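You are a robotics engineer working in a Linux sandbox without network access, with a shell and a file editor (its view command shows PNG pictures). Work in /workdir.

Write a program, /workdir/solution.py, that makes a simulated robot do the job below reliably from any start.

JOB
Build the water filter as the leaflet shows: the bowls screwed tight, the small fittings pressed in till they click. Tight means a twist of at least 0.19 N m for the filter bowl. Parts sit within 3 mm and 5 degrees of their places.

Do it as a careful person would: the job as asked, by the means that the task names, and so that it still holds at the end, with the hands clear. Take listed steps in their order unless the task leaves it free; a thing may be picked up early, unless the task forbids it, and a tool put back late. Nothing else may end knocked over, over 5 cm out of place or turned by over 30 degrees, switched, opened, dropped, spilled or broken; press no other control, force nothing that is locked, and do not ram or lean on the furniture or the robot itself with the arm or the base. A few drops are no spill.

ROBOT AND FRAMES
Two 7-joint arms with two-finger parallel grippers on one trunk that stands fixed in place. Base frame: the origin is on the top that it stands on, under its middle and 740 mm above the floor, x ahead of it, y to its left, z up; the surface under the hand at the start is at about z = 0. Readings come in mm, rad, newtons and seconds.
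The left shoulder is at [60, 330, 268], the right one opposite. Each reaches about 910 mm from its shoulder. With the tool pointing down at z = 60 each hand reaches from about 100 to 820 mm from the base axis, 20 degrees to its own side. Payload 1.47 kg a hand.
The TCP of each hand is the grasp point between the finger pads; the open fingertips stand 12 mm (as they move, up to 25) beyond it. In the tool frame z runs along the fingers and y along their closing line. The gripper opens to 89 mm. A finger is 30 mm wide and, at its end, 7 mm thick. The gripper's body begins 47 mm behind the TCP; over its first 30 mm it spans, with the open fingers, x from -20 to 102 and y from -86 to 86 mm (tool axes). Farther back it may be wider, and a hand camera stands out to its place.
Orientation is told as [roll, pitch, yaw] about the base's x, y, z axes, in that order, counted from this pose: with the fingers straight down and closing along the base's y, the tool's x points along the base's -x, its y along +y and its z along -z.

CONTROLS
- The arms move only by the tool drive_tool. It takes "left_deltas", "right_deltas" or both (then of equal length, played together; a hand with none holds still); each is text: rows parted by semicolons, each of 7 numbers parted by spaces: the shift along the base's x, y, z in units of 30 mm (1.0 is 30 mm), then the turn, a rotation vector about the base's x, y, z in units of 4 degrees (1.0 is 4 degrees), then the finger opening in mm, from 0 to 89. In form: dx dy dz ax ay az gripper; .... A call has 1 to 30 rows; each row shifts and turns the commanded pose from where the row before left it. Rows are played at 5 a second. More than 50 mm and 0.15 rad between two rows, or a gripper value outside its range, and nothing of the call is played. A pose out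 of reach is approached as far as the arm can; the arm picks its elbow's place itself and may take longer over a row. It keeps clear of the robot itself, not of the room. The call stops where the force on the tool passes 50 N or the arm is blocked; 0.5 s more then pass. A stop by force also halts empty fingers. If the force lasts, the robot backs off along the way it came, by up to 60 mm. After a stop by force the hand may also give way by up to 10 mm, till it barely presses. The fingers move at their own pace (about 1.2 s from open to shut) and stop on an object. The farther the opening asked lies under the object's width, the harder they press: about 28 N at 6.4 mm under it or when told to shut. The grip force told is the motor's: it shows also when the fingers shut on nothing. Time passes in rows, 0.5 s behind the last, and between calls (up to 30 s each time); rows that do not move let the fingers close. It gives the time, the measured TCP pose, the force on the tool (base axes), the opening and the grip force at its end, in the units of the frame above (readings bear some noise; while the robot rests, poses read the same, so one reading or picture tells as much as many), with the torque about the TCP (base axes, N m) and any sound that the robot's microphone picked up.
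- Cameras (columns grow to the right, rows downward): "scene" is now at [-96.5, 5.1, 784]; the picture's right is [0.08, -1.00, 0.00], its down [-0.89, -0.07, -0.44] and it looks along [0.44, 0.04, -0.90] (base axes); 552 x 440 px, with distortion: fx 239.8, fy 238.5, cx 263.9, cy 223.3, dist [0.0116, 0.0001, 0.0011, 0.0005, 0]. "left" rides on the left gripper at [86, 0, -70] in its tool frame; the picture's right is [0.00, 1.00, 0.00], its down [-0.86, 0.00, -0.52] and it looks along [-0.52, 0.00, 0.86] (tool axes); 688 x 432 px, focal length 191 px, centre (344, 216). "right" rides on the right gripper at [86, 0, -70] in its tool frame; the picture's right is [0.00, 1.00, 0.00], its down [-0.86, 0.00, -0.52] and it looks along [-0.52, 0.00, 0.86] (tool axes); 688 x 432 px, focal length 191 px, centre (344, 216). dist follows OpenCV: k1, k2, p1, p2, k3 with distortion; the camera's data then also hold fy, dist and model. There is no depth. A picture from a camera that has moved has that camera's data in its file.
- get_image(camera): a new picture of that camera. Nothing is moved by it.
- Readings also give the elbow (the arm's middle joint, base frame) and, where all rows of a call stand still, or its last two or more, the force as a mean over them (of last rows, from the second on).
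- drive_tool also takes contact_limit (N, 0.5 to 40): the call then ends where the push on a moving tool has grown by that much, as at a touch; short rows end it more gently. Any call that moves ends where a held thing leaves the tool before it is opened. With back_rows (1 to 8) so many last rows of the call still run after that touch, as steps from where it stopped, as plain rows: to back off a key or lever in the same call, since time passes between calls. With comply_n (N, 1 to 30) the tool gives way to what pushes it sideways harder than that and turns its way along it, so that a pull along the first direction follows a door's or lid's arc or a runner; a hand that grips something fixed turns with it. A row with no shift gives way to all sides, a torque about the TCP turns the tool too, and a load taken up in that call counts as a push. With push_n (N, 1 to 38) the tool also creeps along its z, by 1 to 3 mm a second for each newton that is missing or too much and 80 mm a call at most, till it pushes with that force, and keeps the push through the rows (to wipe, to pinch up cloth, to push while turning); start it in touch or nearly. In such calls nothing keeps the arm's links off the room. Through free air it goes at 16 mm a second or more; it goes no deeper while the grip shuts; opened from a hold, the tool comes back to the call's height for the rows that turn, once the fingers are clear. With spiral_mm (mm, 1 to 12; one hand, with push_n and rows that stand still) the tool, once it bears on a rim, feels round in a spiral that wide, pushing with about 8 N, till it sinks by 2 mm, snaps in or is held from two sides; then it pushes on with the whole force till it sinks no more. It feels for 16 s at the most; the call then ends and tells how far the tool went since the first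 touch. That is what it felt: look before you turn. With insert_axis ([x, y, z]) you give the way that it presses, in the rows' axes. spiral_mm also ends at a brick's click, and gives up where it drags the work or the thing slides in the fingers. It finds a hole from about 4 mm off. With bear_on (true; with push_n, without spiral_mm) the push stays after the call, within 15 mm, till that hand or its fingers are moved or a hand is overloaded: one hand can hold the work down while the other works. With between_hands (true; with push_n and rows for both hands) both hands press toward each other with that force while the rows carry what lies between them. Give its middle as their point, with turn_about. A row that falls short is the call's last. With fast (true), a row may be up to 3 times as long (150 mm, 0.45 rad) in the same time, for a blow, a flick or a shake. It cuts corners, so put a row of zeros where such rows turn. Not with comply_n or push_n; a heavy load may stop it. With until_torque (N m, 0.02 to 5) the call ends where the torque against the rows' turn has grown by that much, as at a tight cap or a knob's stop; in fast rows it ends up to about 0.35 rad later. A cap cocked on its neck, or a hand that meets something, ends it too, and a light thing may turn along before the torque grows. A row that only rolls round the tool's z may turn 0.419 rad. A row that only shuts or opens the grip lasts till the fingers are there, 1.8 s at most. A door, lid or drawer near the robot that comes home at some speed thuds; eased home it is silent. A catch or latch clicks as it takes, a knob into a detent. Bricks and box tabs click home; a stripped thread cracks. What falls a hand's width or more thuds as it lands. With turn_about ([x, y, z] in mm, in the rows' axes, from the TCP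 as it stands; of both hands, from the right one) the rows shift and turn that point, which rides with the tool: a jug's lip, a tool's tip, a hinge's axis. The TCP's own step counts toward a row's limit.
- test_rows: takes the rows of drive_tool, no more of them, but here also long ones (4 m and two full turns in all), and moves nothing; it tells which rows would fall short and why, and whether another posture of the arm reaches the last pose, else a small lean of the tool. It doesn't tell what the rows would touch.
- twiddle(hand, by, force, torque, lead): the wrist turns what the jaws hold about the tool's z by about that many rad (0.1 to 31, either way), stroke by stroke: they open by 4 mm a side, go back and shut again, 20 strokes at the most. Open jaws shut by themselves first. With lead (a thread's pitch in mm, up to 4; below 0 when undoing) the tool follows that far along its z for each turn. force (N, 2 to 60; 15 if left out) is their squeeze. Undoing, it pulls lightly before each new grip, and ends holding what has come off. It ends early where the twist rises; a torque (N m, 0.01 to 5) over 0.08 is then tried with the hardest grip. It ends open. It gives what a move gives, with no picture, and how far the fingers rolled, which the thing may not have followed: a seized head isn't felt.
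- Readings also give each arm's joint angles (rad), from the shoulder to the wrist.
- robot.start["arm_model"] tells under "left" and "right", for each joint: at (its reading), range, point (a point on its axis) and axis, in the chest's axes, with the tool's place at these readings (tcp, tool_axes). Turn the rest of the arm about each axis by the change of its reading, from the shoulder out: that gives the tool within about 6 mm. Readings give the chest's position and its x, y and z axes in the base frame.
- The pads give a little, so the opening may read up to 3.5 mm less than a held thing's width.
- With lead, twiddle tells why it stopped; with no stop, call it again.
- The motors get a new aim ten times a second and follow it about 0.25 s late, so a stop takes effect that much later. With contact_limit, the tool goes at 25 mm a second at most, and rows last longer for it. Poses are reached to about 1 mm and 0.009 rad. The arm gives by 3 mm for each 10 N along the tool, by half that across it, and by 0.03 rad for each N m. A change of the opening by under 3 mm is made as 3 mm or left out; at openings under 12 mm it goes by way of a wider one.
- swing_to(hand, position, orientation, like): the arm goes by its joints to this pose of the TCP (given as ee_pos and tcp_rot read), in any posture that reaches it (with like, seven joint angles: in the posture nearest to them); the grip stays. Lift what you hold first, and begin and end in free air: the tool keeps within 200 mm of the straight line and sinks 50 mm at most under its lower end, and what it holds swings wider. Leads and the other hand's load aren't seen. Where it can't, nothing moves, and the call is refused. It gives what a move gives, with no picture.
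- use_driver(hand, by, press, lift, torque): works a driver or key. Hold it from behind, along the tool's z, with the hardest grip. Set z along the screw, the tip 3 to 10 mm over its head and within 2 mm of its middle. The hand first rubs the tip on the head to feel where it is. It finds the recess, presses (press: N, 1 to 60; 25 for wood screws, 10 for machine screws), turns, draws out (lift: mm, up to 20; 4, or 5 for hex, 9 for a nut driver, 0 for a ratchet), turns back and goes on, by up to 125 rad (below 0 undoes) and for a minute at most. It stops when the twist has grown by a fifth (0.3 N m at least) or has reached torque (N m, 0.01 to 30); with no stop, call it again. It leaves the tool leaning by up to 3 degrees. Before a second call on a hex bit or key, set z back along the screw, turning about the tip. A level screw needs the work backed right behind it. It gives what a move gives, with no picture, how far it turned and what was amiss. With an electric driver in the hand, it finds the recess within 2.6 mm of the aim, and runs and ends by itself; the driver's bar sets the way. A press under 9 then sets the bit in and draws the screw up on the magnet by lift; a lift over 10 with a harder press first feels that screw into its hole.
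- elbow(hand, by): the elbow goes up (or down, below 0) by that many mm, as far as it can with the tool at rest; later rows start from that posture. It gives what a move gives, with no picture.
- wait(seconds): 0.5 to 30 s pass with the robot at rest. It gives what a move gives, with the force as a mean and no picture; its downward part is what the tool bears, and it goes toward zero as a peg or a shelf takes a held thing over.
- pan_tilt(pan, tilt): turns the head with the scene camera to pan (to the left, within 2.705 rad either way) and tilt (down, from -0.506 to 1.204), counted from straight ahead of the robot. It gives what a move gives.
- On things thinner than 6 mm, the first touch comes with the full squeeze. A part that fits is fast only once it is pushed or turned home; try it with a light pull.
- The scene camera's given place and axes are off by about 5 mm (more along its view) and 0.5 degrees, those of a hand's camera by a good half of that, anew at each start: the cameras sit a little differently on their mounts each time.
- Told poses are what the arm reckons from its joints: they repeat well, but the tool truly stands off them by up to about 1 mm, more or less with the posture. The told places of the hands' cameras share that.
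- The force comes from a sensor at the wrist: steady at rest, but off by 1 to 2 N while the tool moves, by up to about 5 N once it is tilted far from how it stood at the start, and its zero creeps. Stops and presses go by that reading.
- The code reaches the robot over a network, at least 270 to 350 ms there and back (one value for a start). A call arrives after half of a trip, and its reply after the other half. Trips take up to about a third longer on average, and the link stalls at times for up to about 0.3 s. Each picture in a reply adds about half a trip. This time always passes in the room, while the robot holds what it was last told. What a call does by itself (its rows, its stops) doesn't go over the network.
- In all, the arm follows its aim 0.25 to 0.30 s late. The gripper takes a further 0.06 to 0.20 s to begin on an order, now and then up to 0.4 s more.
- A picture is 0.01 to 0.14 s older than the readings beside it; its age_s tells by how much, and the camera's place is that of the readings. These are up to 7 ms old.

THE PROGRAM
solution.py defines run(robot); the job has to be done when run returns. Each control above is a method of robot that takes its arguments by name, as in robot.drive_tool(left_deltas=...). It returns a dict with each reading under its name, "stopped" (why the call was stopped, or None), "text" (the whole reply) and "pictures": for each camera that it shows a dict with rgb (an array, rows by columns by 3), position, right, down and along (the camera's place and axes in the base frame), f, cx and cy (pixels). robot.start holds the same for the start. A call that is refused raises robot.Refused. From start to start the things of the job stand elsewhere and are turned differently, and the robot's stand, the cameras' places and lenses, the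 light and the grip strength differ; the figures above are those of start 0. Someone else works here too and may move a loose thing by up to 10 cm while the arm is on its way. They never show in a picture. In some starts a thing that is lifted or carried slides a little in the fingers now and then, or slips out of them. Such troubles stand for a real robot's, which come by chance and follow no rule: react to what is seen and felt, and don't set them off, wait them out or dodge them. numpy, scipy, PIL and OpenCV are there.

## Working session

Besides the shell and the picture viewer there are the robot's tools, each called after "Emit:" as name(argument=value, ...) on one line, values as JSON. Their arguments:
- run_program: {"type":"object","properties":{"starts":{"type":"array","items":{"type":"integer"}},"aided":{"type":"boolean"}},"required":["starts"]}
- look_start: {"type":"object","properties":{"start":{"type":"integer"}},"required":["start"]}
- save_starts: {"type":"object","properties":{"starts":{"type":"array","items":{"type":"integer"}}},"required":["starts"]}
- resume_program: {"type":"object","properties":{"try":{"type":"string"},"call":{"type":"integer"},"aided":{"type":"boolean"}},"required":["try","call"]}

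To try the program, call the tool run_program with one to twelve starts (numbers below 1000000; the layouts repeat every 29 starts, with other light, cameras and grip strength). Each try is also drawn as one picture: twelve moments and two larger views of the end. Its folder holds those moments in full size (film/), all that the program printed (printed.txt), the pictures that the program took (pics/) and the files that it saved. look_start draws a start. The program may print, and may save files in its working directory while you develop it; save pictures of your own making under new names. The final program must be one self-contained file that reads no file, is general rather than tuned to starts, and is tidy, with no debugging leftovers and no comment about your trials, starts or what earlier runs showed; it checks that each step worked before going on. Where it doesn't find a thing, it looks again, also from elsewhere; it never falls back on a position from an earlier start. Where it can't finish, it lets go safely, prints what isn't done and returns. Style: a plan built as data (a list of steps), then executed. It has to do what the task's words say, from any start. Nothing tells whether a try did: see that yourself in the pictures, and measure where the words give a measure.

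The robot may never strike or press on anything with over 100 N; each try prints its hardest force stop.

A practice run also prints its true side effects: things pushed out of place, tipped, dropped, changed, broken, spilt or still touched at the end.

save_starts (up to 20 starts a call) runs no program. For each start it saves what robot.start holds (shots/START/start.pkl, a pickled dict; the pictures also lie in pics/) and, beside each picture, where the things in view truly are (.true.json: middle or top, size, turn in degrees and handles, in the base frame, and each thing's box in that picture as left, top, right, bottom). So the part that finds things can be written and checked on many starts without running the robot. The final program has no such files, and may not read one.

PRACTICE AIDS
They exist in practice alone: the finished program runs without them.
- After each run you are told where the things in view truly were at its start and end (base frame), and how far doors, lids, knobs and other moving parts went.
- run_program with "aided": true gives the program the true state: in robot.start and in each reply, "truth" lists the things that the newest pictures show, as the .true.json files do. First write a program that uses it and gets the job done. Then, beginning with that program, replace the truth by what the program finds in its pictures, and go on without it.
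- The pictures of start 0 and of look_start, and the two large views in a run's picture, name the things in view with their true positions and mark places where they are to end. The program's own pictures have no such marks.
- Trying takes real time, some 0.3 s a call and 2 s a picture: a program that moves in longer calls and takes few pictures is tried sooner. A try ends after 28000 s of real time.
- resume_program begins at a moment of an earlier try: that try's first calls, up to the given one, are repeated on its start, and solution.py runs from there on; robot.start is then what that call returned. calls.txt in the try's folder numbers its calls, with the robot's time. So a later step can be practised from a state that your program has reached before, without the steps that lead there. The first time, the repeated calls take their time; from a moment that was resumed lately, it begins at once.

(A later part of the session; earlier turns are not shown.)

```bash
cd /workdir; cat src/g_plan.py
```

```text
# ---------------------------------------------------------------------------------------------------- planning a move

MOST_LEAN, DROOP = 66 * DEG, 15.0
# Lines in the tool frame along which the hand's camera sees well past the fingers.
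SIGHT_LINES = unit(np.array([(-0.4, 0, 1), (-0.2, 1, 1), (-0.2, -1, 1)]))
Grasps = namedtuple("Grasps", "frames widths costs groups")
# A place where a part can rest: its like poses there, what each (hand, grasp, pose) costs, and what going there costs.
Station = namedtuple("Station", "poses costs toll")
Move = namedtuple("Move", "hand start goal grasp width posture hover across")


@cache
def grasps_of(kind):
    """Tool poses in the part's frame that hold it; those of one group differ only by a shift."""
    found = []
    leans = np.array([0, 15, 30, 38, 45, 52, 60, 75, 90, 105, 120, 135, 150, 165]) * DEG
    leans = np.r_[leans, np.pi] if kind.round else np.r_[leans, np.pi, -leans[1:]]
    for group, (hold, lean, flip) in enumerate(product(kind.holds, leans, (1, -1))):
        line, tip = np.linspace(hold.start, hold.end, 24), fingertip(hold.width)
        length, axis = np.linalg.norm(line[-1] - line[0]), unit(line[-1] - line[0])
        beside = cross(hold.closing, axis)
        way = np.sin(lean) * beside - np.cos(lean) * axis
        turn = np.column_stack([cross(flip * hold.closing, way), flip * hold.closing, way])
        # A grasp is placed by how far the pads' foremost corners reach across the line and along it.
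        ahead, onward = beside * np.sign(np.sin(lean) + 1e-6), axis * np.sign(way @ axis - 1e-6)
        corners = np.array([(-15, 0, tip), (15, 0, tip)]) @ turn.T
        acrosses = np.r_[hold.depth - 1.6, hold.depth - 4, 15] if abs(np.sin(lean)) < 0.1 else hold.depth - np.array([1.6, 3.2, 5, 7, 9.3, 12, -3, -7])
        alongs = np.arange(-length / 2, length / 2 + 22, max(2.5, length / 10))
        reaches = np.array(list(product(acrosses, alongs))) - ((corners @ ahead).max(), (corners @ onward).max())
        frames = pose(line.mean(0) + reaches @ (ahead, onward), turn)
        x, _, z = np.moveaxis(apply(inverse(frames), line), 2, 0)
        inset = np.minimum(np.minimum(15 - np.abs(x), tip - z), z - tip + 31)
        deepest = inset.max(1)
        covered = (inset > np.minimum(deepest - 1, 0.5)[:, None]).mean(1) * length
        lever = np.linalg.norm(frames[:, :3, 3] + (tip - 14) * way - kind.middle, axis=1)
        costs = 0.9 * (1 - np.minimum(covered / min(length, 28), 1)) + 0.03 * (15 - deepest) + 3 * np.exp(-deepest / 2.5) + lever / 150
        good = np.flatnonzero((covered >= hold.needed) & (deepest > -2))
        hand = (PALM + finger_links(hold.width)).grown(3) + pads(hold.width + 3)
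        good, kept = good[hand.clearance(inverse(frames[good]), kind.body, 1.0) > 0], []
        for k in good[np.argsort(costs[good])]:
            if not (reaches[kept] < reaches[k] + 0.1).all(1).any():
                kept.append(k)
        found += [(frames[k], hold.width, costs[k] + hold.toll + 2 * (turn[:, 0] @ hold.blind > 0), group) for k in kept]
    return Grasps(*map(np.array, zip(*found)))


def pushes_of(kind, place, way, height):
    """Tool poses in the part's frame from which the shut fingertips, at that height, can push it along a level way."""
    behind, tips, frames = apply(place, [kind.centre]) - np.arange(10, 90, 2.5)[:, None] * way, pads(0).skin(10.0), []
    leans = [np.zeros(3)] + [lean * side for lean in (20 * DEG, 40 * DEG, 60 * DEG) for side in yawed(UPRIGHT, 8) @ way]
    for lean, heading in product(leans, yawed(UPRIGHT, 4) @ way):
        turn = rot(lean) @ axes_along(-Z, heading)
        tools = inverse(place) @ pose((behind - fingertip(0) * turn[:, 2]) * (1, 1, 0) + (height - (tips @ turn[2]).min()) * Z, turn)
        frames += list(tools[kind.shape.clearance(tools, hand_body(0, 0), 4.0) > 3.5][:1])
    return Grasps(np.array(frames), np.zeros(len(frames)), np.zeros(len(frames)), np.arange(len(frames)))


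def sweep(start, end, centre, spin, behind):
    """Tool poses from start to end at the start's height, while lean and heading change evenly; spin adds full turns.

    The point that far behind the TCP goes on an arc round the centre.
    """
    leans = [least_turn(-Z, frame[:3, 2]) for frame in (start, end)]
    first, last = (rot(-lean) @ frame[:3, :3] for lean, frame in zip(leans, (start, end)))
    heading, share = rotvec(last @ first.T)[2] + 2 * np.pi * spin, np.linspace(0, 1, 241)[:, None]
    turns = rot(leans[0] + share * (leans[1] - leans[0])) @ rot(share * heading * Z) @ first
    near, far = (np.log(complex(*(frame[:2, 3] - behind * frame[:2, 2] - centre[:2]))) for frame in (start, end))
    arc = np.exp(near + share * (far - near))
    places = np.hstack([centre[:2] + np.hstack([arc.real, arc.imag]) + behind * turns[:, :2, 2], start[2, 3] + 0 * share])
    pace = np.maximum(np.linalg.norm(np.diff(places, axis=0), axis=1) / 25, (abs(heading) + np.linalg.norm(leans[1] - leans[0])) / 240 / 0.115)
    marks = np.linspace(0, pace.sum(), int(pace.sum()) + 2)[1:]
    return pose(places, turns)[np.minimum(np.searchsorted(np.cumsum(pace), marks) + 1, 240)]


def at_height(frame, height):
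    return shifted(frame, (height - frame[2, 3]) * Z)


def clear_above(tool, obstacles, robot):
    """Two poses that lead from the tool's to where the open hand can swing: straight up, and then ahead of the robot."""
    shifts = np.array(sorted(product(range(0, 120, 20), [0], range(60, 270, 15)), key=lambda shift: 2 * shift[0] + shift[2]))
    above, ahead = (shifted(np.tile(tool, (len(shifts), 1, 1)), shifts * axes) for axes in (Z, X + Z))
    best = np.minimum(hand_clearance(above, obstacles), hand_clearance(ahead, obstacles + robot)).clip(max=26).argmax()
    return above[best], ahead[best]


def stand_off(tool, shape, width):
    """The hand round a part, drawn back along its fingers as far as it must be to go straight up past that part."""
    for back in (0, 15, 25, 35, 45):
        place = shifted(tool, -back * tool[:3, 2])
        if shape.clearance(line_of_poses(place, shifted(place, 100 * Z), 5), hand_body(width + 10, width + 10), 1.0).min() > 0:
            break
    return place


def viewpoints(points, scene, eyes):
    """Tool poses from which the camera sees much of the points, and from other sides than the eyes do; the best first."""
    middle, rated = points.mean(0), []
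    for heading, dip, distance in product(yawed(UPRIGHT, 12), (25 * DEG, 50 * DEG), (190, 280)):
        way = heading @ (np.cos(dip), 0, -np.sin(dip))
        eye = middle - distance * way
        seen = cross(points - middle, way) * (scene.cast(eye, points - eye)[0] > 0.98)[:, None]
        novelty = min((np.linalg.norm(cross(way, unit(middle - other))) for other in eyes), default=1.0)
        worth = np.linalg.svd(seen, compute_uv=False)[:2].prod() * (0.1 + novelty) / np.sqrt(distance)
        for line in SIGHT_LINES:
            level = heading @ rot(-np.arctan2(line[1], -line[0]) * Z) @ TOOL_DOWN
            turn = rot(least_turn(level @ line, way)) @ level
            rated.append((worth, pose(eye - turn @ CAMERA_MOUNT[:3, 3], turn)))
    return np.array([tool for _, tool in sorted(rated, key=lambda entry: -entry[0])])


class Planner:
    """Finds the grasps, postures and ways by which the hands can take one part elsewhere."""

    def __init__(self, body, bench, part, margin=1.0):
        self.body, self.bench, self.part, self.play = body, bench, part, 4 + 3 * margin
        self.grasps, self.things, self.guards = grasps_of(part.kind), bench.obstacles(part, margin), body.guards.grown(4 * margin - 4)
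        self.parked = [other.arm.solids(PARKED) for other in body.hands[::-1]]
        self.obstacles = [self.things + body.frame + parked.grown(5) for parked in self.parked]
        self.start = self.station(part.kind.alike(part.pose), 0.0)

    def station(self, poses, toll):
        """Rates the grasps at like poses by their lean, their nearness to other things, the arm's reach and past trouble."""
        tools = poses[None] @ self.grasps.frames[:, None]
        leans, wrists = np.arccos(np.clip(-tools[..., 2, 2], -1, 1)), tools[..., :3, 3] - 270 * tools[..., :3, 2]
        costs = np.array([hand.arm.awkwardness(wrists) for hand in self.body.hands])
        gaps, wanted = np.zeros(leans.shape), (leans < MOST_LEAN) & np.isfinite(costs).any(0)
        for width in np.unique(self.grasps.widths):
            some = wanted & (self.grasps.widths == width)[:, None]
            gaps[some] = (self.things + self.guards).clearance(tools[some], hand_body(width, width + self.play), 8.0)
        free = gaps > 0.9
        costs[:, ~free] = np.inf
        tools, wrists = tools[free], wrists[free]
        for own, hand, obstacles, parked in zip(costs, self.body.hands, self.obstacles, self.parked):
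            room = obstacles.distance(wrists + 30 * tools[:, :3, 2], 130.0) - 50
            own[free] += np.where((room > 8) & (hand_clearance(tools, parked) > 13), np.exp(-np.maximum(room, 0) / 25), np.inf)
            for failed in hand.failures:
                own[free] += 0.8 * np.exp(-(((tools - failed)[:, :3, 2:] / (0.4, 70)) ** 2).sum((1, 2)))
        return Station(poses, costs + 0.3 * leans + 0.2 * leans ** 2 + 1.2 * np.exp(-np.maximum(gaps, 0) / 2.5) + self.grasps.costs[:, None] / 2, toll)

    def spots(self):
        """Places on a flat top with room round them, the best first."""
        kind, across = self.part.kind, self.bench.board[1, 3] + np.arange(-495, 496, 15.0)
        places = np.array(list(product(np.arange(140, 470, 15.0), across)))
        radius = np.linalg.norm(kind.skin - kind.middle, axis=1).max() + 12
        floors = self.bench.floor(places[:, None] + radius * yawed(UPRIGHT, 12)[:, :2, 0])
        spots = np.column_stack([places, floors[:, 0]])[(np.ptp(floors, axis=1) == 0) & (floors[:, 0] < 20)]
        gaps = (self.bench.obstacles(self.part, flat=False) + self.body.frame).distance(spots + 20 * Z, radius + 65)
        worth = gaps - 0.05 * np.linalg.norm(spots - self.part.pose[:3, 3], axis=1) - 0.2 * np.abs(spots[:, 0] - 340) - 0.05 * np.abs(spots[:, 1])
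        worth[gaps < radius + 8] = -np.inf
        while np.isfinite(worth).any():
            best = spots[worth.argmax()]
            yield best
            worth[np.linalg.norm(spots - best, axis=1) < 130] = -np.inf

    def stands(self):
        """Stations in which the part stands upright, on a flat top or in a free holder."""
        kind = self.part.kind
        if not kind.fits_holder:
            return [self.station(kind.alike(kind.resting(UPRIGHT, spot))[:24], 1.0) for spot in islice(self.spots(), 4)]
        others = joined(part.kind.shape.at(part.pose) for part in self.bench.parts if part is not self.part and part.pose is not None)
        return [self.station(kind.alike(one), 1.4) for one in self.bench.holders(kind) if others.distance(one[:3, 3] + 20 * Z) > 25]

    def beds(self, slant=0.0):
        """Stations in which the part lies on a flat top, or is let fall flat from a slant."""
        kind = self.part.kind
        turns = (ROLLED if kind.round else FLAT)[::2] @ rot(slant * X)
        return [self.station(kind.resting(turn, spot)[None], 1.4 + 2 * slant) for spot in islice(self.spots(), 3) for turn in turns]

    def towards(self, seat):
        """The first move on the best way to the seat, or None; further stations are tried while the way is poor."""
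        stations = [self.start, self.station(self.part.kind.alike(seat)[:24], 1.0)]
        for more, most in ((list, 3.3), (self.stands, 6.0), (self.beds, np.inf)):
            stations += more()
            if move := self._first_move(stations, [1], most):
                return move
        return None

    def aside(self):
        """A move that sets the part down at least a hand's width away, or None."""
        far = [one for one in self.stands() + self.beds() + self.beds(30 * DEG) if np.linalg.norm((one.poses[0] - self.part.pose)[:3, 3]) > 110]
        return self._first_move([self.start] + far, range(1, len(far) + 1), np.inf) if far else None

    def nudge(self):
        """A move in which the shut fingers push the part to where it has more room, or None."""
        kind, place = self.part.kind, self.part.pose
        walls, centre = self.bench.obstacles(self.part, 0.0, flat=False) + self.guards, apply(place, [kind.centre])[0]
        floor, steps = self.bench.floor(centre[None])[0], np.linspace(0, 60, 5)[:, None]
        for way in sorted(yawed(UPRIGHT, 16) @ X, key=lambda way: -walls.distance(centre + 60 * way, 150.0) - 15 * way[0]):
            places = shifted(np.tile(place, (len(steps), 1, 1)), steps * way)
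            gaps = walls.clearance(shifted(places, 3 * Z), kind.body, 1.0)
            if gaps.min() < min(gaps[0], 1.0) - 0.5 or self.bench.floor(centre + 1.4 * steps * way).max() > floor:
                continue
            self.grasps = pushes_of(kind, place, way, self.bench.floor(centre - 0.7 * steps * way).max() + 3.5)
            stations = [self.station(one[None], 1.0) for one in places]
            stations[0].costs[...] = np.max([station.costs for station in stations], 0)
            if move := self._first_move([stations[0], stations[-1]], [1], np.inf):
                return move
        return None

    def _first_move(self, stations, ends, most):
        """Works out the cheapest chain of moves from the first station to one of the ends, learning from those that fail."""
        moves = {}
        for _ in range(60):
            least = np.array([station.costs.min(2).ravel() for station in stations], np.float32)
            steps = np.array([(row + least).min(1) for row in least]) + [station.toll for station in stations]
            totals, before = dijkstra(steps, indices=0, return_predecessors=True)
            end = min(ends, key=totals.__getitem__)
            if totals[end] >= most:
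                return None
            while (leg := (before[end], end)) in moves and leg[0]:
                end = leg[0]
            if leg in moves:
                self.total = totals[ends[0]]
                return moves[leg]
            if move := self._try(stations[leg[0]], stations[leg[1]]):
                moves[leg] = move
        return None

    def _try(self, source, target):
        """Works out the cheapest move between two stations; where that fails, it is made dearer."""
        totals = source.costs.min(2) + target.costs.min(2) + 0.2 * np.array([[hand is not self.body.active] for hand in self.body.hands])
        side, number = np.unravel_index(totals.argmin(), totals.shape)
        hand, grasp, group = self.body.hands[side], self.grasps.frames[number], self.grasps.groups == self.grasps.groups[number]
        alike = np.einsum("aij,bij->ab", source.poses[:, :3, :3], target.poses[:, :3, :3])
        totals = source.costs[side, number, :, None] + target.costs[side, number] - 0.05 * alike
        ends = list(zip((source, target), np.unravel_index(totals.argmin(), totals.shape)))
        for station, k in ends:
            joints = hand.arm.postures([station.poses[k] @ grasp])[0]
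            if not len(joints) or hand.arm.clearance(joints, self.obstacles[side]).max() < 8:
                station.costs[side, group, k] = np.inf
                return None
        move = self._worked_out(side, *(station.poses[k] for station, k in ends), grasp, self.grasps.widths[number])
        for station, k in ends * (move is None):
            station.costs[side, group, k] += 0.3
        return move

    def _worked_out(self, side, start, goal, grasp, width):
        """The move with its heights and the arm's first posture, or None where there is no free way."""
        hand, obstacles, kind = self.body.hands[side], self.obstacles[side], self.part.kind
        arm, pick, place = hand.arm, start @ grasp, goal @ grasp
        before, after = (stand_off(at @ grasp, kind.shape.at(at), width) for at in (start, goal))
        (above, hover), leave = (clear_above(tool, self.things + kind.shape.at(at), self.body.frame + self.parked[side])
                                 for tool, at in ((before, start), (after, goal)))
        legs = np.concatenate([through([hover, above, before, pick], step=12), through([place, after, *leave], step=12)])
        if (self.things + self.guards).clearance(legs, hand_body(width, width + self.play), 1.0).min() < 0.8:
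            self.why = "vertical"
            return None
        starts = arm.postures([hover])[0]
        heading = rotvec(sweep(pick, place, arm.foot, 0, 0)[0, :3, :3] @ pick[:3, :3].T)[2]
        self.why = "carry"
        for spin, behind in product((0, -np.sign(heading)), (0, 270)):
            level = sweep(pick, place, arm.foot, spin, behind)
            for lift in max(place[2, 3] - pick[2, 3] + 15, 0) + np.arange(30, 200, 15):
                across = shifted(np.concatenate([[pick], level]), lift * Z)
                if (obstacles.clearance(across @ inverse(grasp), kind.body, 17.0).min() > 16
                        and obstacles.clearance(across, hand_body(width, width), 11.0).min() > 10
                        and self.guards.clearance(across, hand_body(width, width), 1.0).min() > 0):
                    break
            else:
                continue
            across = shifted(across, DROOP * Z)
            path = np.concatenate([through([hover, above, before, pick, across[0]], step=30), across[1:],
                                   through([across[-1], place, after, *leave], step=30)])
            self.why = "limits"
            if hand_clearance(path, self.parked[side]).min() < 13:
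                continue
            passed, fine = arm.follow(starts, path)
            self.why = "follow"
            if fine.any():
                passed = passed[fine]
                self.why = "armgap"
                gaps = arm.clearance(passed.reshape(-1, 7), obstacles).reshape(len(passed), -1).min(1)
                effort = arm.strain(passed).max(1) + 2 * np.exp(-gaps / 15) + 0.03 * np.abs(starts[fine] - hand.joints).sum(1)
                best = np.where(gaps > 8, effort, np.inf).argmin()
                if gaps[best] > 8:
                    self.why = "ok"
                    return Move(hand, start, goal, grasp, width, starts[fine][best], hover, across)
        return None
```

```bash
cd /workdir; cat src/h_work.py
```

```text
# ---------------------------------------------------------------------------------------------------- the work

# Hand positions (x, y to the hand's own side, heading in degrees) for each round of looking over the table.
VIEWPOINTS = (((250, 390, -90), (235, 130, 0), (345, 130, 180), (345, 380, 180)),
              ((330, 470, -45), (340, 250, 60), (260, 20, -90), (400, 200, -120)),
              ((200, 560, -90), (420, 480, 90), (330, 60, 90), (240, 200, 180)))
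UNSEEN = block((-300, 900), (-900, 900), (-50, 180)) + block((520, 900), (-900, 900), (0, 290)) + block((650, 900), (-900, 900), (0, 900))
THREAD_LEAD, THREAD_LENGTH, FEWEST_TURNS = 2.8, 8.0, 4 * np.pi
SOCKET_PLAY = 1.8 * DEG

# How a part goes home: how far above its place it must come in, how far above it the rim is, and whether it clicks.
Fitting = namedtuple("Fitting", "entry rim clicks")
ON_A_TOP, IN_A_HOLE = Fitting(0, 0, False), Fitting(14.5, 14.5, False)
ON_A_PEG, ON_A_THREAD = Fitting(16, 16, False), Fitting(78, 4, False)
IN_A_SOCKET, ON_A_SHAFT = Fitting(14.4, 14.4, True), Fitting(12, 12, True)

# How a held part may have swung or slid down between the pads, how loosely that guess holds, and the fit's reaches.
Slip = namedtuple("Slip", "swing slide slack reaches")
NO_SLIP = Slip(0, 0, 1, (6, 3, 2))
SLIPS = ([Slip(swing * DEG, 0, 4, (14, 7, 3, 2)) for swing in range(-45, 46, 15)]
         + [Slip(0, slide, 1.5, (7, 4, 2)) for slide in (5, 10, 15, 20)])


class Fitter:
    """Looks, picks parts up and mounts them."""

    def __init__(self, robot, parts):
        self.body, self.bench = Body(robot), Bench(parts)
        self.in_doubt = True

    def take_turn(self, hand, obstacles):
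        """Gets the other arm out of this hand's way."""
        self.body.other(hand).park(obstacles)
        self.body.active = hand
        if hand.opening < OPEN:
            hand.grip(OPEN)

    def survey(self):
        """Looks over the table, from further places too, till everything is found."""
        bench, views = self.bench, []
        for viewpoints in VIEWPOINTS:
            for hand in sorted(self.body.hands, key=lambda hand: hand is not self.body.active):
                views = views[-11:] + self._tour(hand, viewpoints)
            evidence = Evidence(views)
            bench.find_fixtures(evidence)
            if bench.board is not None:
                bench.find_parts(evidence)
            note("survey", views=views)
            del evidence
            for part in bench.loose():
                if part.pose is not None and not part.certain:
                    self.inspect(part)
            if bench.leaflet is not None and all(part.pose is not None for part in bench.parts):
                break
        if bench.board is None:
            raise Trouble("the base and its board were not found")
        self.in_doubt = False

    def _tour(self, hand, viewpoints):
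        known, views = UNSEEN if self.bench.board is None else self.bench.obstacles(), []
        self.take_turn(hand, known)
        if hand.arm.clearance(hand.joints[None], UNSEEN, True) < 10:
            hand.park(known)
        for x, y, heading in viewpoints:
            with suppress(Trouble):
                hand.go_to([pose((x, hand.side * y, 250), tool_turn(yaw=hand.side * heading * DEG))], UNSEEN + known + hand.surroundings())
                views.append(hand.look())
        if views and hand.mount is None:
            hand.calibrate(views)
        return views

    def handier(self, point):
        """The hand that is better placed to work over a point, with the other arm out of its way."""
        hand = min(self.body.hands, key=lambda hand: hand.arm.awkwardness(point + 360 * Z) + 0.15 * (hand is not self.body.active))
        self.take_turn(hand, self.bench.obstacles())
        return hand

    def look_at(self, hand, part, views):
        """The views and, if the hand can get there, one more that shows a part from near by and from another side."""
        other, points = self.body.other(hand), apply(part.pose, part.kind.marks)
        obstacles = self.bench.obstacles() + hand.surroundings() + other.arm.solids(other.joints).grown(15)
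        tools = viewpoints(points, self.bench.solids(part.pose) + hand.in_sight(), [view.eye for view in views])
        tools = tools[(hand_clearance(tools, obstacles) > 25) & np.isfinite(hand.arm.awkwardness(tools[:, :3, 3] - 270 * tools[:, :3, 2]))]
        for first in range(0, min(len(tools), 42), 6):
            with suppress(Trouble):
                hand.go_to(tools[first:first + 6], obstacles)
                return views + [hand.look()]
        return views

    def inspect(self, part):
        """Finds a part's pose anew from three sides near by."""
        hand, views = self.handier(part.pose[:3, 3]), []
        for _ in range(3):
            views = self.look_at(hand, part, views)
        before = part.pose  # DEV
        if len(views) > 1:
            self.bench.find_closely(part, Evidence(views))
        note("inspect", part=part, views=views, before=before)

    def recheck(self, part, view):
        """Corrects a part's pose by a view from near by, and gives the change."""
        bench, before, firm = self.bench, part.pose, firmness((8, 8, 0.7), (0.04, 0.04, 0.2))
        for reaches in ((4, 2), (12, 6, 3, 2)):
            found = bench.refit(part, before, [view], firm, reaches)
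            if found.match > part.kind.sure + 0.05:
                break
        note("recheck", part=part, found=found, before=before, view=view)
        if part.kind.two_ended and found.match < part.kind.sure:
            other_way = bench.refit(part, part.kind.end_for_end(before), [view], firm)
            if other_way.seen > 40 and other_way.match > max(found.match + 0.15, part.kind.sure):
                part.pose = other_way.pose
                raise Trouble(f"the {part.name} is the other way round")
        if found.seen >= 15:
            part.pose = bench.settle(part, found, [view])
            if found.match < 0.6 * part.kind.sure or part.kind.apart(part.pose, before) > 14:
                part.pose = None
                raise Trouble(f"the {part.name} is not where it was")
        return part.pose @ inverse(before)

    def check_round(self, part, view):
        """Makes sure that the loose parts near this one have not been moved."""
        for other in self.bench.loose():
            if other is not part and other.pose is not None and not other.missed and np.linalg.norm((other.pose - part.pose)[:3, 3]) < 220:
                found = self.bench.refit(other, other.pose, [view], firmness((3, 3, 1), (0.03, 0.03, 0.05)), (5, 2))
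                note("round", part=other, found=found, before=other.pose)
                if found.seen > 40 and found.match < 0.4 * other.kind.sure:
                    other.missed = True
                    raise Trouble(f"the {other.name} is not where it was")

    def roomiest(self, part, place, tool, width):
        """The widest opening with which the hand can come to the tool's pose at a part in that place, or None."""
        before = stand_off(tool, part.kind.shape.at(place), width)
        poses = through([shifted(before, 30 * Z), before, tool], step=10)
        for play, needed in ((16, 3.0), (12, 2.0), (9, 0.8), (7, 0.0), (4, -0.5)):
            aside, below = (self.bench.obstacles(part, 0.0, flat).clearance(poses, hand_body(width, width + play), 4.0).min() for flat in (False, True))
            if aside > needed and below > -1.5 and self.body.guards.clearance(poses, hand_body(width, width + play), 4.0).min() > 2 * needed - 5:
                return min(width + play, OPEN)
        return None

    def reach_for(self, part, move):
        """Sets the open fingers round the part, looking twice on the way; gives the part's pose as the move means it."""
        hand, bench, kind = move.hand, self.bench, part.kind
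        self.take_turn(hand, bench.obstacles())
        hand.swing(move.posture, bench.obstacles() + hand.surroundings())
        view = hand.look()
        start = self.recheck(part, view) @ move.start
        self.check_round(part, view)
        if (opening := self.roomiest(part, start, start @ move.grasp, move.width)) is None:
            raise Trouble(f"no room for the fingers at the {part.name}")
        hand.grip(opening if move.width else 0)
        before = stand_off(start @ move.grasp, kind.shape.at(start), move.width)
        rise = min(max(apply(start, kind.skin)[:, 2].max() - before[2, 3] + 35, 30), (move.hover - before)[2, 3])
        hand.travel(at_height(before, move.hover[2, 3]), shifted(before, rise * Z), step=12)
        change = self.recheck(part, hand.look())
        start, before = change @ start, change @ before
        hand.travel(shifted(before, rise * Z))
        if hand.creep(before, start @ move.grasp, limit=5.0, step=3.5):
            if np.linalg.norm((hand.tool - start @ move.grasp)[:3, 3]) > 3.5:
                raise Trouble(f"the fingers met something on their way to the {part.name}")
            hand.travel(shifted(hand.tool, 1.5 * Z))
        return start

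    def pick_up(self, part, move, start):
        """Grips the part and draws it a little way up; gives its pose in the tool frame."""
        hand, meant = move.hand, inverse(move.grasp)
        held = shifted(meant, (inverse(hand.tool) @ start - meant)[:3, 3] * (1, 0, 1))
        hand.grip(0)
        note("grip", part=part, hand=hand, move=move, pick=start @ move.grasp)
        if not hand.loaded or abs(hand.gap - move.width) > 4.5:
            raise Trouble(f"the {part.name} is not well in the fingers")
        if hand.creep(shifted(hand.tool, 16 * (start[:3, 2] if self.bench.in_holder(start) else Z)), limit=12.0, step=4.0):
            raise Trouble(f"the {part.name} does not come up")
        return held

    def in_hand(self, hand, part, held, views, slips=()):
        """Fits a held part near its believed pose in the tool frame, and as if it had slipped between the pads.

        Things of the part's own colour count as larger than they are, so that their outline is not taken for the part's.
        """
        tool, kind, rated = hand.tool, part.kind, []
        part.pose, grip, closing = tool @ held, apply(tool, [(0, 0, fingertip(hand.gap) - 10)])[0], tool[:3, 1]
        scene = self.bench.solids(part.pose)
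        alike = scene[np.isin(scene.colours, kind.shape.colours)].grown(2.5)
        by_colour = kind.shape + kind.details.painted(CHROME), scene + alike, 0.0
        by_edges = kind.shape.painted(CHROME) + kind.details.painted(BLACK), scene + alike[alike.colours != GLASS].painted(CHROME), 0.08
        for slip, (shape, things, toll) in product([NO_SLIP, *slips], (by_colour, by_edges)):
            firm = firmness((2.5 * slip.slack, 0.7, 1.2 * slip.slack), (0.004, 0.03 * slip.slack, 0.004), tool[:3, :3])
            guess = shifted(turned(part.pose, slip.swing * closing, grip), slip.slide * cross(closing, cross(closing, Z)))
            found = fit(shape, guess, views, things, firm, slip.reaches, apply(inverse(guess), [grip])[0])
            moved, swung = min(kind.apart(found.pose, part.pose), 15), min(angle_between(found.pose[:3, 2], part.pose[:3, 2]), 0.33)
            rated.append((found.match - toll - 0.01 * slip.slack - 0.003 * moved - 0.3 * swung, found))
        best = max(rated, key=lambda entry: entry[0])[1]
        note("in_hand", part=part, fits=[rated[0][1], best], held=held, tool=tool, view=views[-1], views=views)
        return best

    def sight(self, goal, view):
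        """The goal as the view shows it, by the features of the base or the board round it."""
        bench = self.bench
        shape, known = (BOARD_SHAPE, bench.board) if bench.in_holder(goal) else (BASE_SHAPE, bench.base)
        found = fit(shape, known, [view], bench.solids(known), firmness((3, 3, 0.7), (0.002, 0.002, 0.01)), (12, 6, 3, 2),
                    (inverse(known) @ goal)[:3, 3])
        note("sight", found=found, known=known, goal=goal, view=view, shape=shape)
        if found.match < 0.3 and found.seen > 60:
            raise Trouble("the base or the board is not where it was")
        return found.pose @ inverse(known) @ goal

    def line_up(self, part, move, held, entry, wary):
        """Brings the held part over its goal by sight; gives the tool's pose with the part home, and the part's in it.

        Where the part may have moved in the fingers, the other hand looks at it too.
        """
        hand, kind, place, helped = move.hand, part.kind, None, False
        for _ in range(7):
            view = hand.look()
            found = self.in_hand(hand, part, held, [view])
            plain = found.match > kind.sure - 0.03 and kind.apart(found.pose, part.pose) < 4.5
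            if wary or not (plain or helped):
                hand.travel(at_height(hand.tool, move.across[-1, 2, 3]))
                view, helper = hand.look(), self.body.other(hand)
                part.pose = hand.tool @ held
                found = self.in_hand(hand, part, held, self.look_at(helper, part, [view]), SLIPS)
                helper.park(self.bench.obstacles())
                if found.match < 0.55 * kind.sure:
                    raise Trouble(f"the {part.name} cannot be made out in the fingers")
                plain, helped, place, held = True, True, None, inverse(hand.tool) @ found.pose
            seen = inverse(hand.tool) @ found.pose if plain else held
            part.pose = hand.tool @ seen
            goal = self.sight(move.goal, view) if entry else move.goal
            before, place = place, goal @ inverse(seen)
            if -place[2, 2] < np.cos(MOST_LEAN + 8 * DEG) or self.roomiest(part, goal, place, move.width) is None:
                raise Trouble(f"the {part.name} sits in the fingers so that they would not fit in")
            over = shifted(place, (entry + 9) * Z)
            height = max(hand.tool[2, 3], over[2, 3])
            hand.travel(at_height(over, height), at_height(over, min(height, over[2, 3] + 20)), step=15)
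            wary = bool(hand.creep(over, limit=6.0, step=5.0))
            if not wary and before is not None and np.linalg.norm((place - before)[:3, 3]) < 2.5:
                return place, seen
        raise Trouble(f"the {part.name} does not keep still in the fingers")

    def insert(self, hand, place, fitting):
        """Lowers the part till it bears, feeling for the hole if it meets the rim, and presses it in if it clicks."""
        def height():
            return hand.tool[2, 3] - place[2, 3]

        self.body.sounds.clear()
        if fitting.entry > fitting.rim:
            hand.creep(shifted(place, (fitting.rim + 6) * Z), limit=5.0, step=5.0)
        bears = hand.creep(shifted(place, -(12 if fitting.rim else 25) * Z), limit=9.0 if fitting.rim else 4.0)
        note("down", hand=hand, place=place)
        if not bears or not fitting.rim:
            return bool(bears)
        if height() > max(fitting.rim - 7, 3):
            hand.drive([hand.tool], push_n=9, spiral_mm=4, insert_axis=[0, 0, -1])
            note("spiral", hand=hand, place=place)
        if height() < -5 or np.linalg.norm((hand.tool - place)[:2, 3]) > 10:
            return False
        return self.press(hand, place, fitting) if fitting.clicks else height() < max(fitting.rim - 7, 3)

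    def press(self, hand, place, fitting):
        """Presses a part that has found its hole straight down, and harder if need be; tells whether it has clicked."""
        for limit in (25.0, 36.0):
            height = hand.tool[2, 3] - place[2, 3]
            if self.body.sounds[-1:] != ["snap"] and height < fitting.rim - 5:
                hand.creep(shifted(hand.tool, -(max(height, 0) + 0.5 * limit + 4) * Z), limit=limit, step=1.5)
                note("press", hand=hand, place=place)
        return self.body.sounds[-1:] == ["snap"]

    def let_go(self, part, hand, width):
        hand.grip(self.roomiest(part, part.pose, hand.tool, width) or width + 4)
        self.withdraw(hand, stand_off(hand.tool, part.kind.shape.at(part.pose), width))

    def withdraw(self, hand, by_way_of):
        """Takes an empty hand to a pose near by and from there straight up into free air."""
        hand.creep(by_way_of, shifted(by_way_of, 20 * Z), limit=10.0, step=5.0)
        hand.travel(*clear_above(by_way_of, self.bench.obstacles(), hand.surroundings()))

    def put_back(self, part, move, start):
        """Takes the held part back along its way and sets it down where it was."""
        hand, pick = move.hand, start @ move.grasp
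        if np.linalg.norm((hand.tool - pick)[:3, 3]) > 20:
            nearest = np.abs(move.across - at_height(hand.tool, move.across[0, 2, 3])).sum((1, 2)).argmin()
            hand.creep(shifted(hand.tool, 15 * Z), limit=12.0, step=4.0)
            hand.travel(at_height(hand.tool, move.across[0, 2, 3]), *move.across[nearest::-1], at_height(pick, move.across[0, 2, 3]))
            hand.creep(shifted(pick, 20 * Z), step=5.0)
        hand.creep(shifted(pick, -5 * Z))
        part.pose = start
        self.let_go(part, hand, move.width)

    def carry_out(self, part, move, fitting):
        """Takes a part to the move's goal; where it will not go in there, it is put back."""
        hand, start, blamed = move.hand, move.start, move.start
        try:
            start = self.reach_for(part, move)
            held = self.pick_up(part, move, start)
            part.clicked, part.screwed, part.doubted = False, 0.0, []
            hand.travel(*move.across)
            blamed = move.goal
            for attempt in range(3):
                place, held = self.line_up(part, move, held, fitting.entry, attempt > 0)
                if self.insert(hand, place, fitting):
                    break
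                hand.creep(at_height(hand.tool, place[2, 3] + fitting.entry + 25), limit=20.0, step=4.0)
            else:
                raise Trouble(f"the {part.name} does not go in")
        except Trouble:
            hand.failures.append(blamed @ move.grasp)
            if hand.loaded:
                part.pose = None
                part.doubted.append(start)
                self.put_back(part, move, start)
            raise
        drift = (hand.tool - place)[:3, 3] * (1, 1, 0)
        if fitting.clicks and np.linalg.norm(drift) > 3.5:
            self.bench.put_base(shifted(self.bench.base, drift))
        part.pose = (shifted(place, drift) if fitting.clicks else hand.tool) @ held
        self.let_go(part, hand, move.width)
        part.clicked = self.body.sounds[-1:] == ["snap"]

    def push_aside(self, part, move):
        """Pushes a part with the shut fingers; where it ends up has to be seen."""
        hand = move.hand
        hand.failures.append(move.start @ move.grasp)
        way = (move.goal - self.reach_for(part, move))[:3, 3] * (1, 1, 0)
        hand.creep(shifted(hand.tool, way), limit=8.0, step=4.0)
        self.withdraw(hand, shifted(hand.tool, -5 * unit(way)))
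        part.pose, self.in_doubt = None, True

    def confirm(self, part, seat, fitting):
        """Makes sure that a part that has just been let go is in its seat, and notes where the base now stands."""
        bench, view = self.bench, self.body.active.look()
        part.pose = bench.base @ seat
        base = fit(BASE_SHAPE, bench.base, [view], bench.solids(bench.base), firmness((3, 3, 0.05), (0.0005, 0.0005, 0.006)), (10, 5, 2), seat[:3, 3])
        note("sight", found=base, known=bench.base, goal=part.pose)
        if base.match > 0.45 and base.seen > 80:
            bench.put_base(base.pose)
            part.pose = bench.base @ seat
        found = bench.refit(part, part.pose, [view], firmness((1.5, 1.5, 2), (0.01, 0.01, 0.1)), (6, 4, 2))
        note("confirm", part=part, found=found, before=part.pose, view=view)
        if found.seen >= 25 and found.match < 0.55 * part.kind.sure:
            part.pose = None
            raise Trouble(f"the {part.name} has not stayed in its place")
        if fitting.clicks and not part.clicked:
            raise Trouble(f"the {part.name} has not clicked in")

    def screw_tight(self, part):
        """Turns a bowl down its thread, stroke by stroke, till it is tight; where it jams early, it is turned back once."""
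        hand, width = self.over_the_top(part), BOWL.holds[0].width
        firm = tight = eased = False
        for _ in range(14):
            hand.grip(width + 13)
            hand.drive(self.stroke(hand, part, 0.28))
            self.body.call("wait", seconds=0.5)
            idle, twist = hand.force, hand.moment[2]
            hand.grip(0)
            if abs(hand.gap - width) > 4.5:
                raise Trouble("the bowl is not between the fingers")
            hand.drive([shifted(hand.tool, 0.3 * (hand.force - idle) * (1, 1, 0))])
            first = hand.joints[6]
            if not firm:
                firm = "torque" in hand.drive(self.stroke(hand, part, -0.14), until_torque=0.08)
            while firm and len(rows := self.stroke(hand, part, -0.012)[:30]) > 10:
                if stop := hand.drive(rows, until_torque=max(0.4 - abs(hand.moment[2] - twist), 0.05)):
                    tight = "torque" in stop
                    break
                firm = abs(hand.moment[2] - twist) > 0.08
            part.screwed += abs(hand.joints[6] - first)
            note("stroke", hand=hand, turn=part.screwed, firm=firm)
            if tight and part.screwed < FEWEST_TURNS and not eased:
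                first, firm, tight, eased = hand.joints[6], False, False, True
                hand.drive(self.stroke(hand, part, 0.14))
                part.screwed -= abs(hand.joints[6] - first)
            if tight:
                break
        hand.grip(width + 13)
        self.withdraw(hand, hand.tool)
        if not tight or part.screwed < FEWEST_TURNS:
            raise Trouble("the bowl does not screw home")

    def stroke(self, hand, part, step):
        """The poses by which the hand can roll about the vertical in such steps; going clockwise it follows the thread."""
        angles = np.arange(1, min(6.2 / abs(step), 60))[:, None] * step
        poses = pose(hand.tool[:3, 3] + np.minimum(angles, 0) * THREAD_LEAD / (2 * np.pi) * Z, rot(angles * Z) @ hand.tool[:3, :3])
        passed = hand.arm.follow(hand.joints[None], poses)[0][0]
        obstacles = self.bench.obstacles(part) + hand.surroundings()
        free = (hand.arm.room(passed) > min(0.15, hand.arm.room(hand.joints) - 0.002)) & (hand.arm.clearance(passed, obstacles) > 8)
        free &= obstacles.clearance(poses[:len(passed)], hand_body(56.0, 69.0), 2.0) > 1
        return poses[:np.argmin(np.r_[free, False])]

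    def over_the_top(self, part):
        """Sets the open fingers of the handier hand round the top of a bowl, and gives that hand."""
        bench, grasp = self.bench, pose((0, 0, 79 + fingertip(56.0)), TOOL_DOWN)
        hand = self.handier(part.pose[:3, 3])
        hand.go_to(shifted(BOWL.alike(part.pose)[::3] @ grasp, 80 * Z), bench.obstacles() + hand.surroundings())
        view = hand.look()
        found = bench.refit(part, part.pose, [view], firmness((3, 3, 3), (0.03, 0.03, 0.01)), (8, 4, 2))
        note("top", part=part, found=found, before=part.pose, view=view)
        top = pose(apply(found.pose, [grasp[:3, 3]])[0], axes_along(-Z, hand.tool[:3, 0]))
        hand.opening = 72.0
        hand.travel(shifted(top, 35 * Z), step=8)
        if hand.creep(top, limit=5.0, step=4.0):
            raise Trouble("the fingers met something above the bowl")
        return hand

    def press_spout(self, part):
        """Takes the spout by its bend, so that the flat pads turn it to its heading, stands it upright and presses it in."""
        bench, width = self.bench, SPOUT.holds[0].width
        hand, seat = self.handier(part.pose[:3, 3]), pose((*SPOUT_SOCKET, 34))
        grasps = pose((-12, 0, 109 + fingertip(width)), yawed(TOOL_DOWN, 2))
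        hand.go_to(shifted(bench.base @ seat @ grasps, 70 * Z), bench.obstacles() + hand.surroundings())
        home = self.sight(bench.base @ seat, hand.look())
        place = max(home @ grasps, key=lambda tool: tool[:3, 0] @ hand.tool[:3, 0])
        leaning = turned(place, -SOCKET_PLAY * (not part.clicked) * home[:3, 1], home[:3, 3])
        hand.grip(50)
        hand.travel(shifted(leaning, 35 * Z), step=8)
        if hand.creep(shifted(leaning, 1.5 * Z), limit=5.0, step=4.0):
            raise Trouble("the fingers met something above the spout")
        self.body.sounds[:] = ["snap"] * part.clicked
        hand.grip(0)
        hand.creep(shifted(place, 1.5 * Z), limit=5.0)
        note("squeeze", hand=hand, place=place)
        flat = abs(hand.gap - width) < 1.8
        if flat:
            self.press(hand, place, IN_A_SOCKET)
        hand.grip(30)
        self.withdraw(hand, hand.tool)
        part.clicked = flat and self.body.sounds[-1:] == ["snap"]
        self.confirm(part, seat, IN_A_SOCKET)

    def recover(self):
        """Frees the working hand after trouble; what is known is in doubt till the table has been looked over."""
        self.in_doubt, hand, obstacles = True, self.body.active, self.bench.obstacles()
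        with suppress(Trouble):
            if hand.holding:
                hand.grip(hand.gap + 10)
            if hand.tool[2, 3] < 200:
                back = shifted(hand.tool, -35 * hand.tool[:3, 2])
                free = obstacles.clearance(back[None], hand_body(hand.opening, hand.opening), 1.0) > 0
                self.withdraw(hand, back if free else hand.tool)

    def stand_clear(self):
        for hand in sorted(self.body.hands, key=lambda hand: hand is not self.body.active):
            with suppress(Trouble):
                self.take_turn(hand, self.bench.obstacles())
                hand.park(self.bench.obstacles())
```

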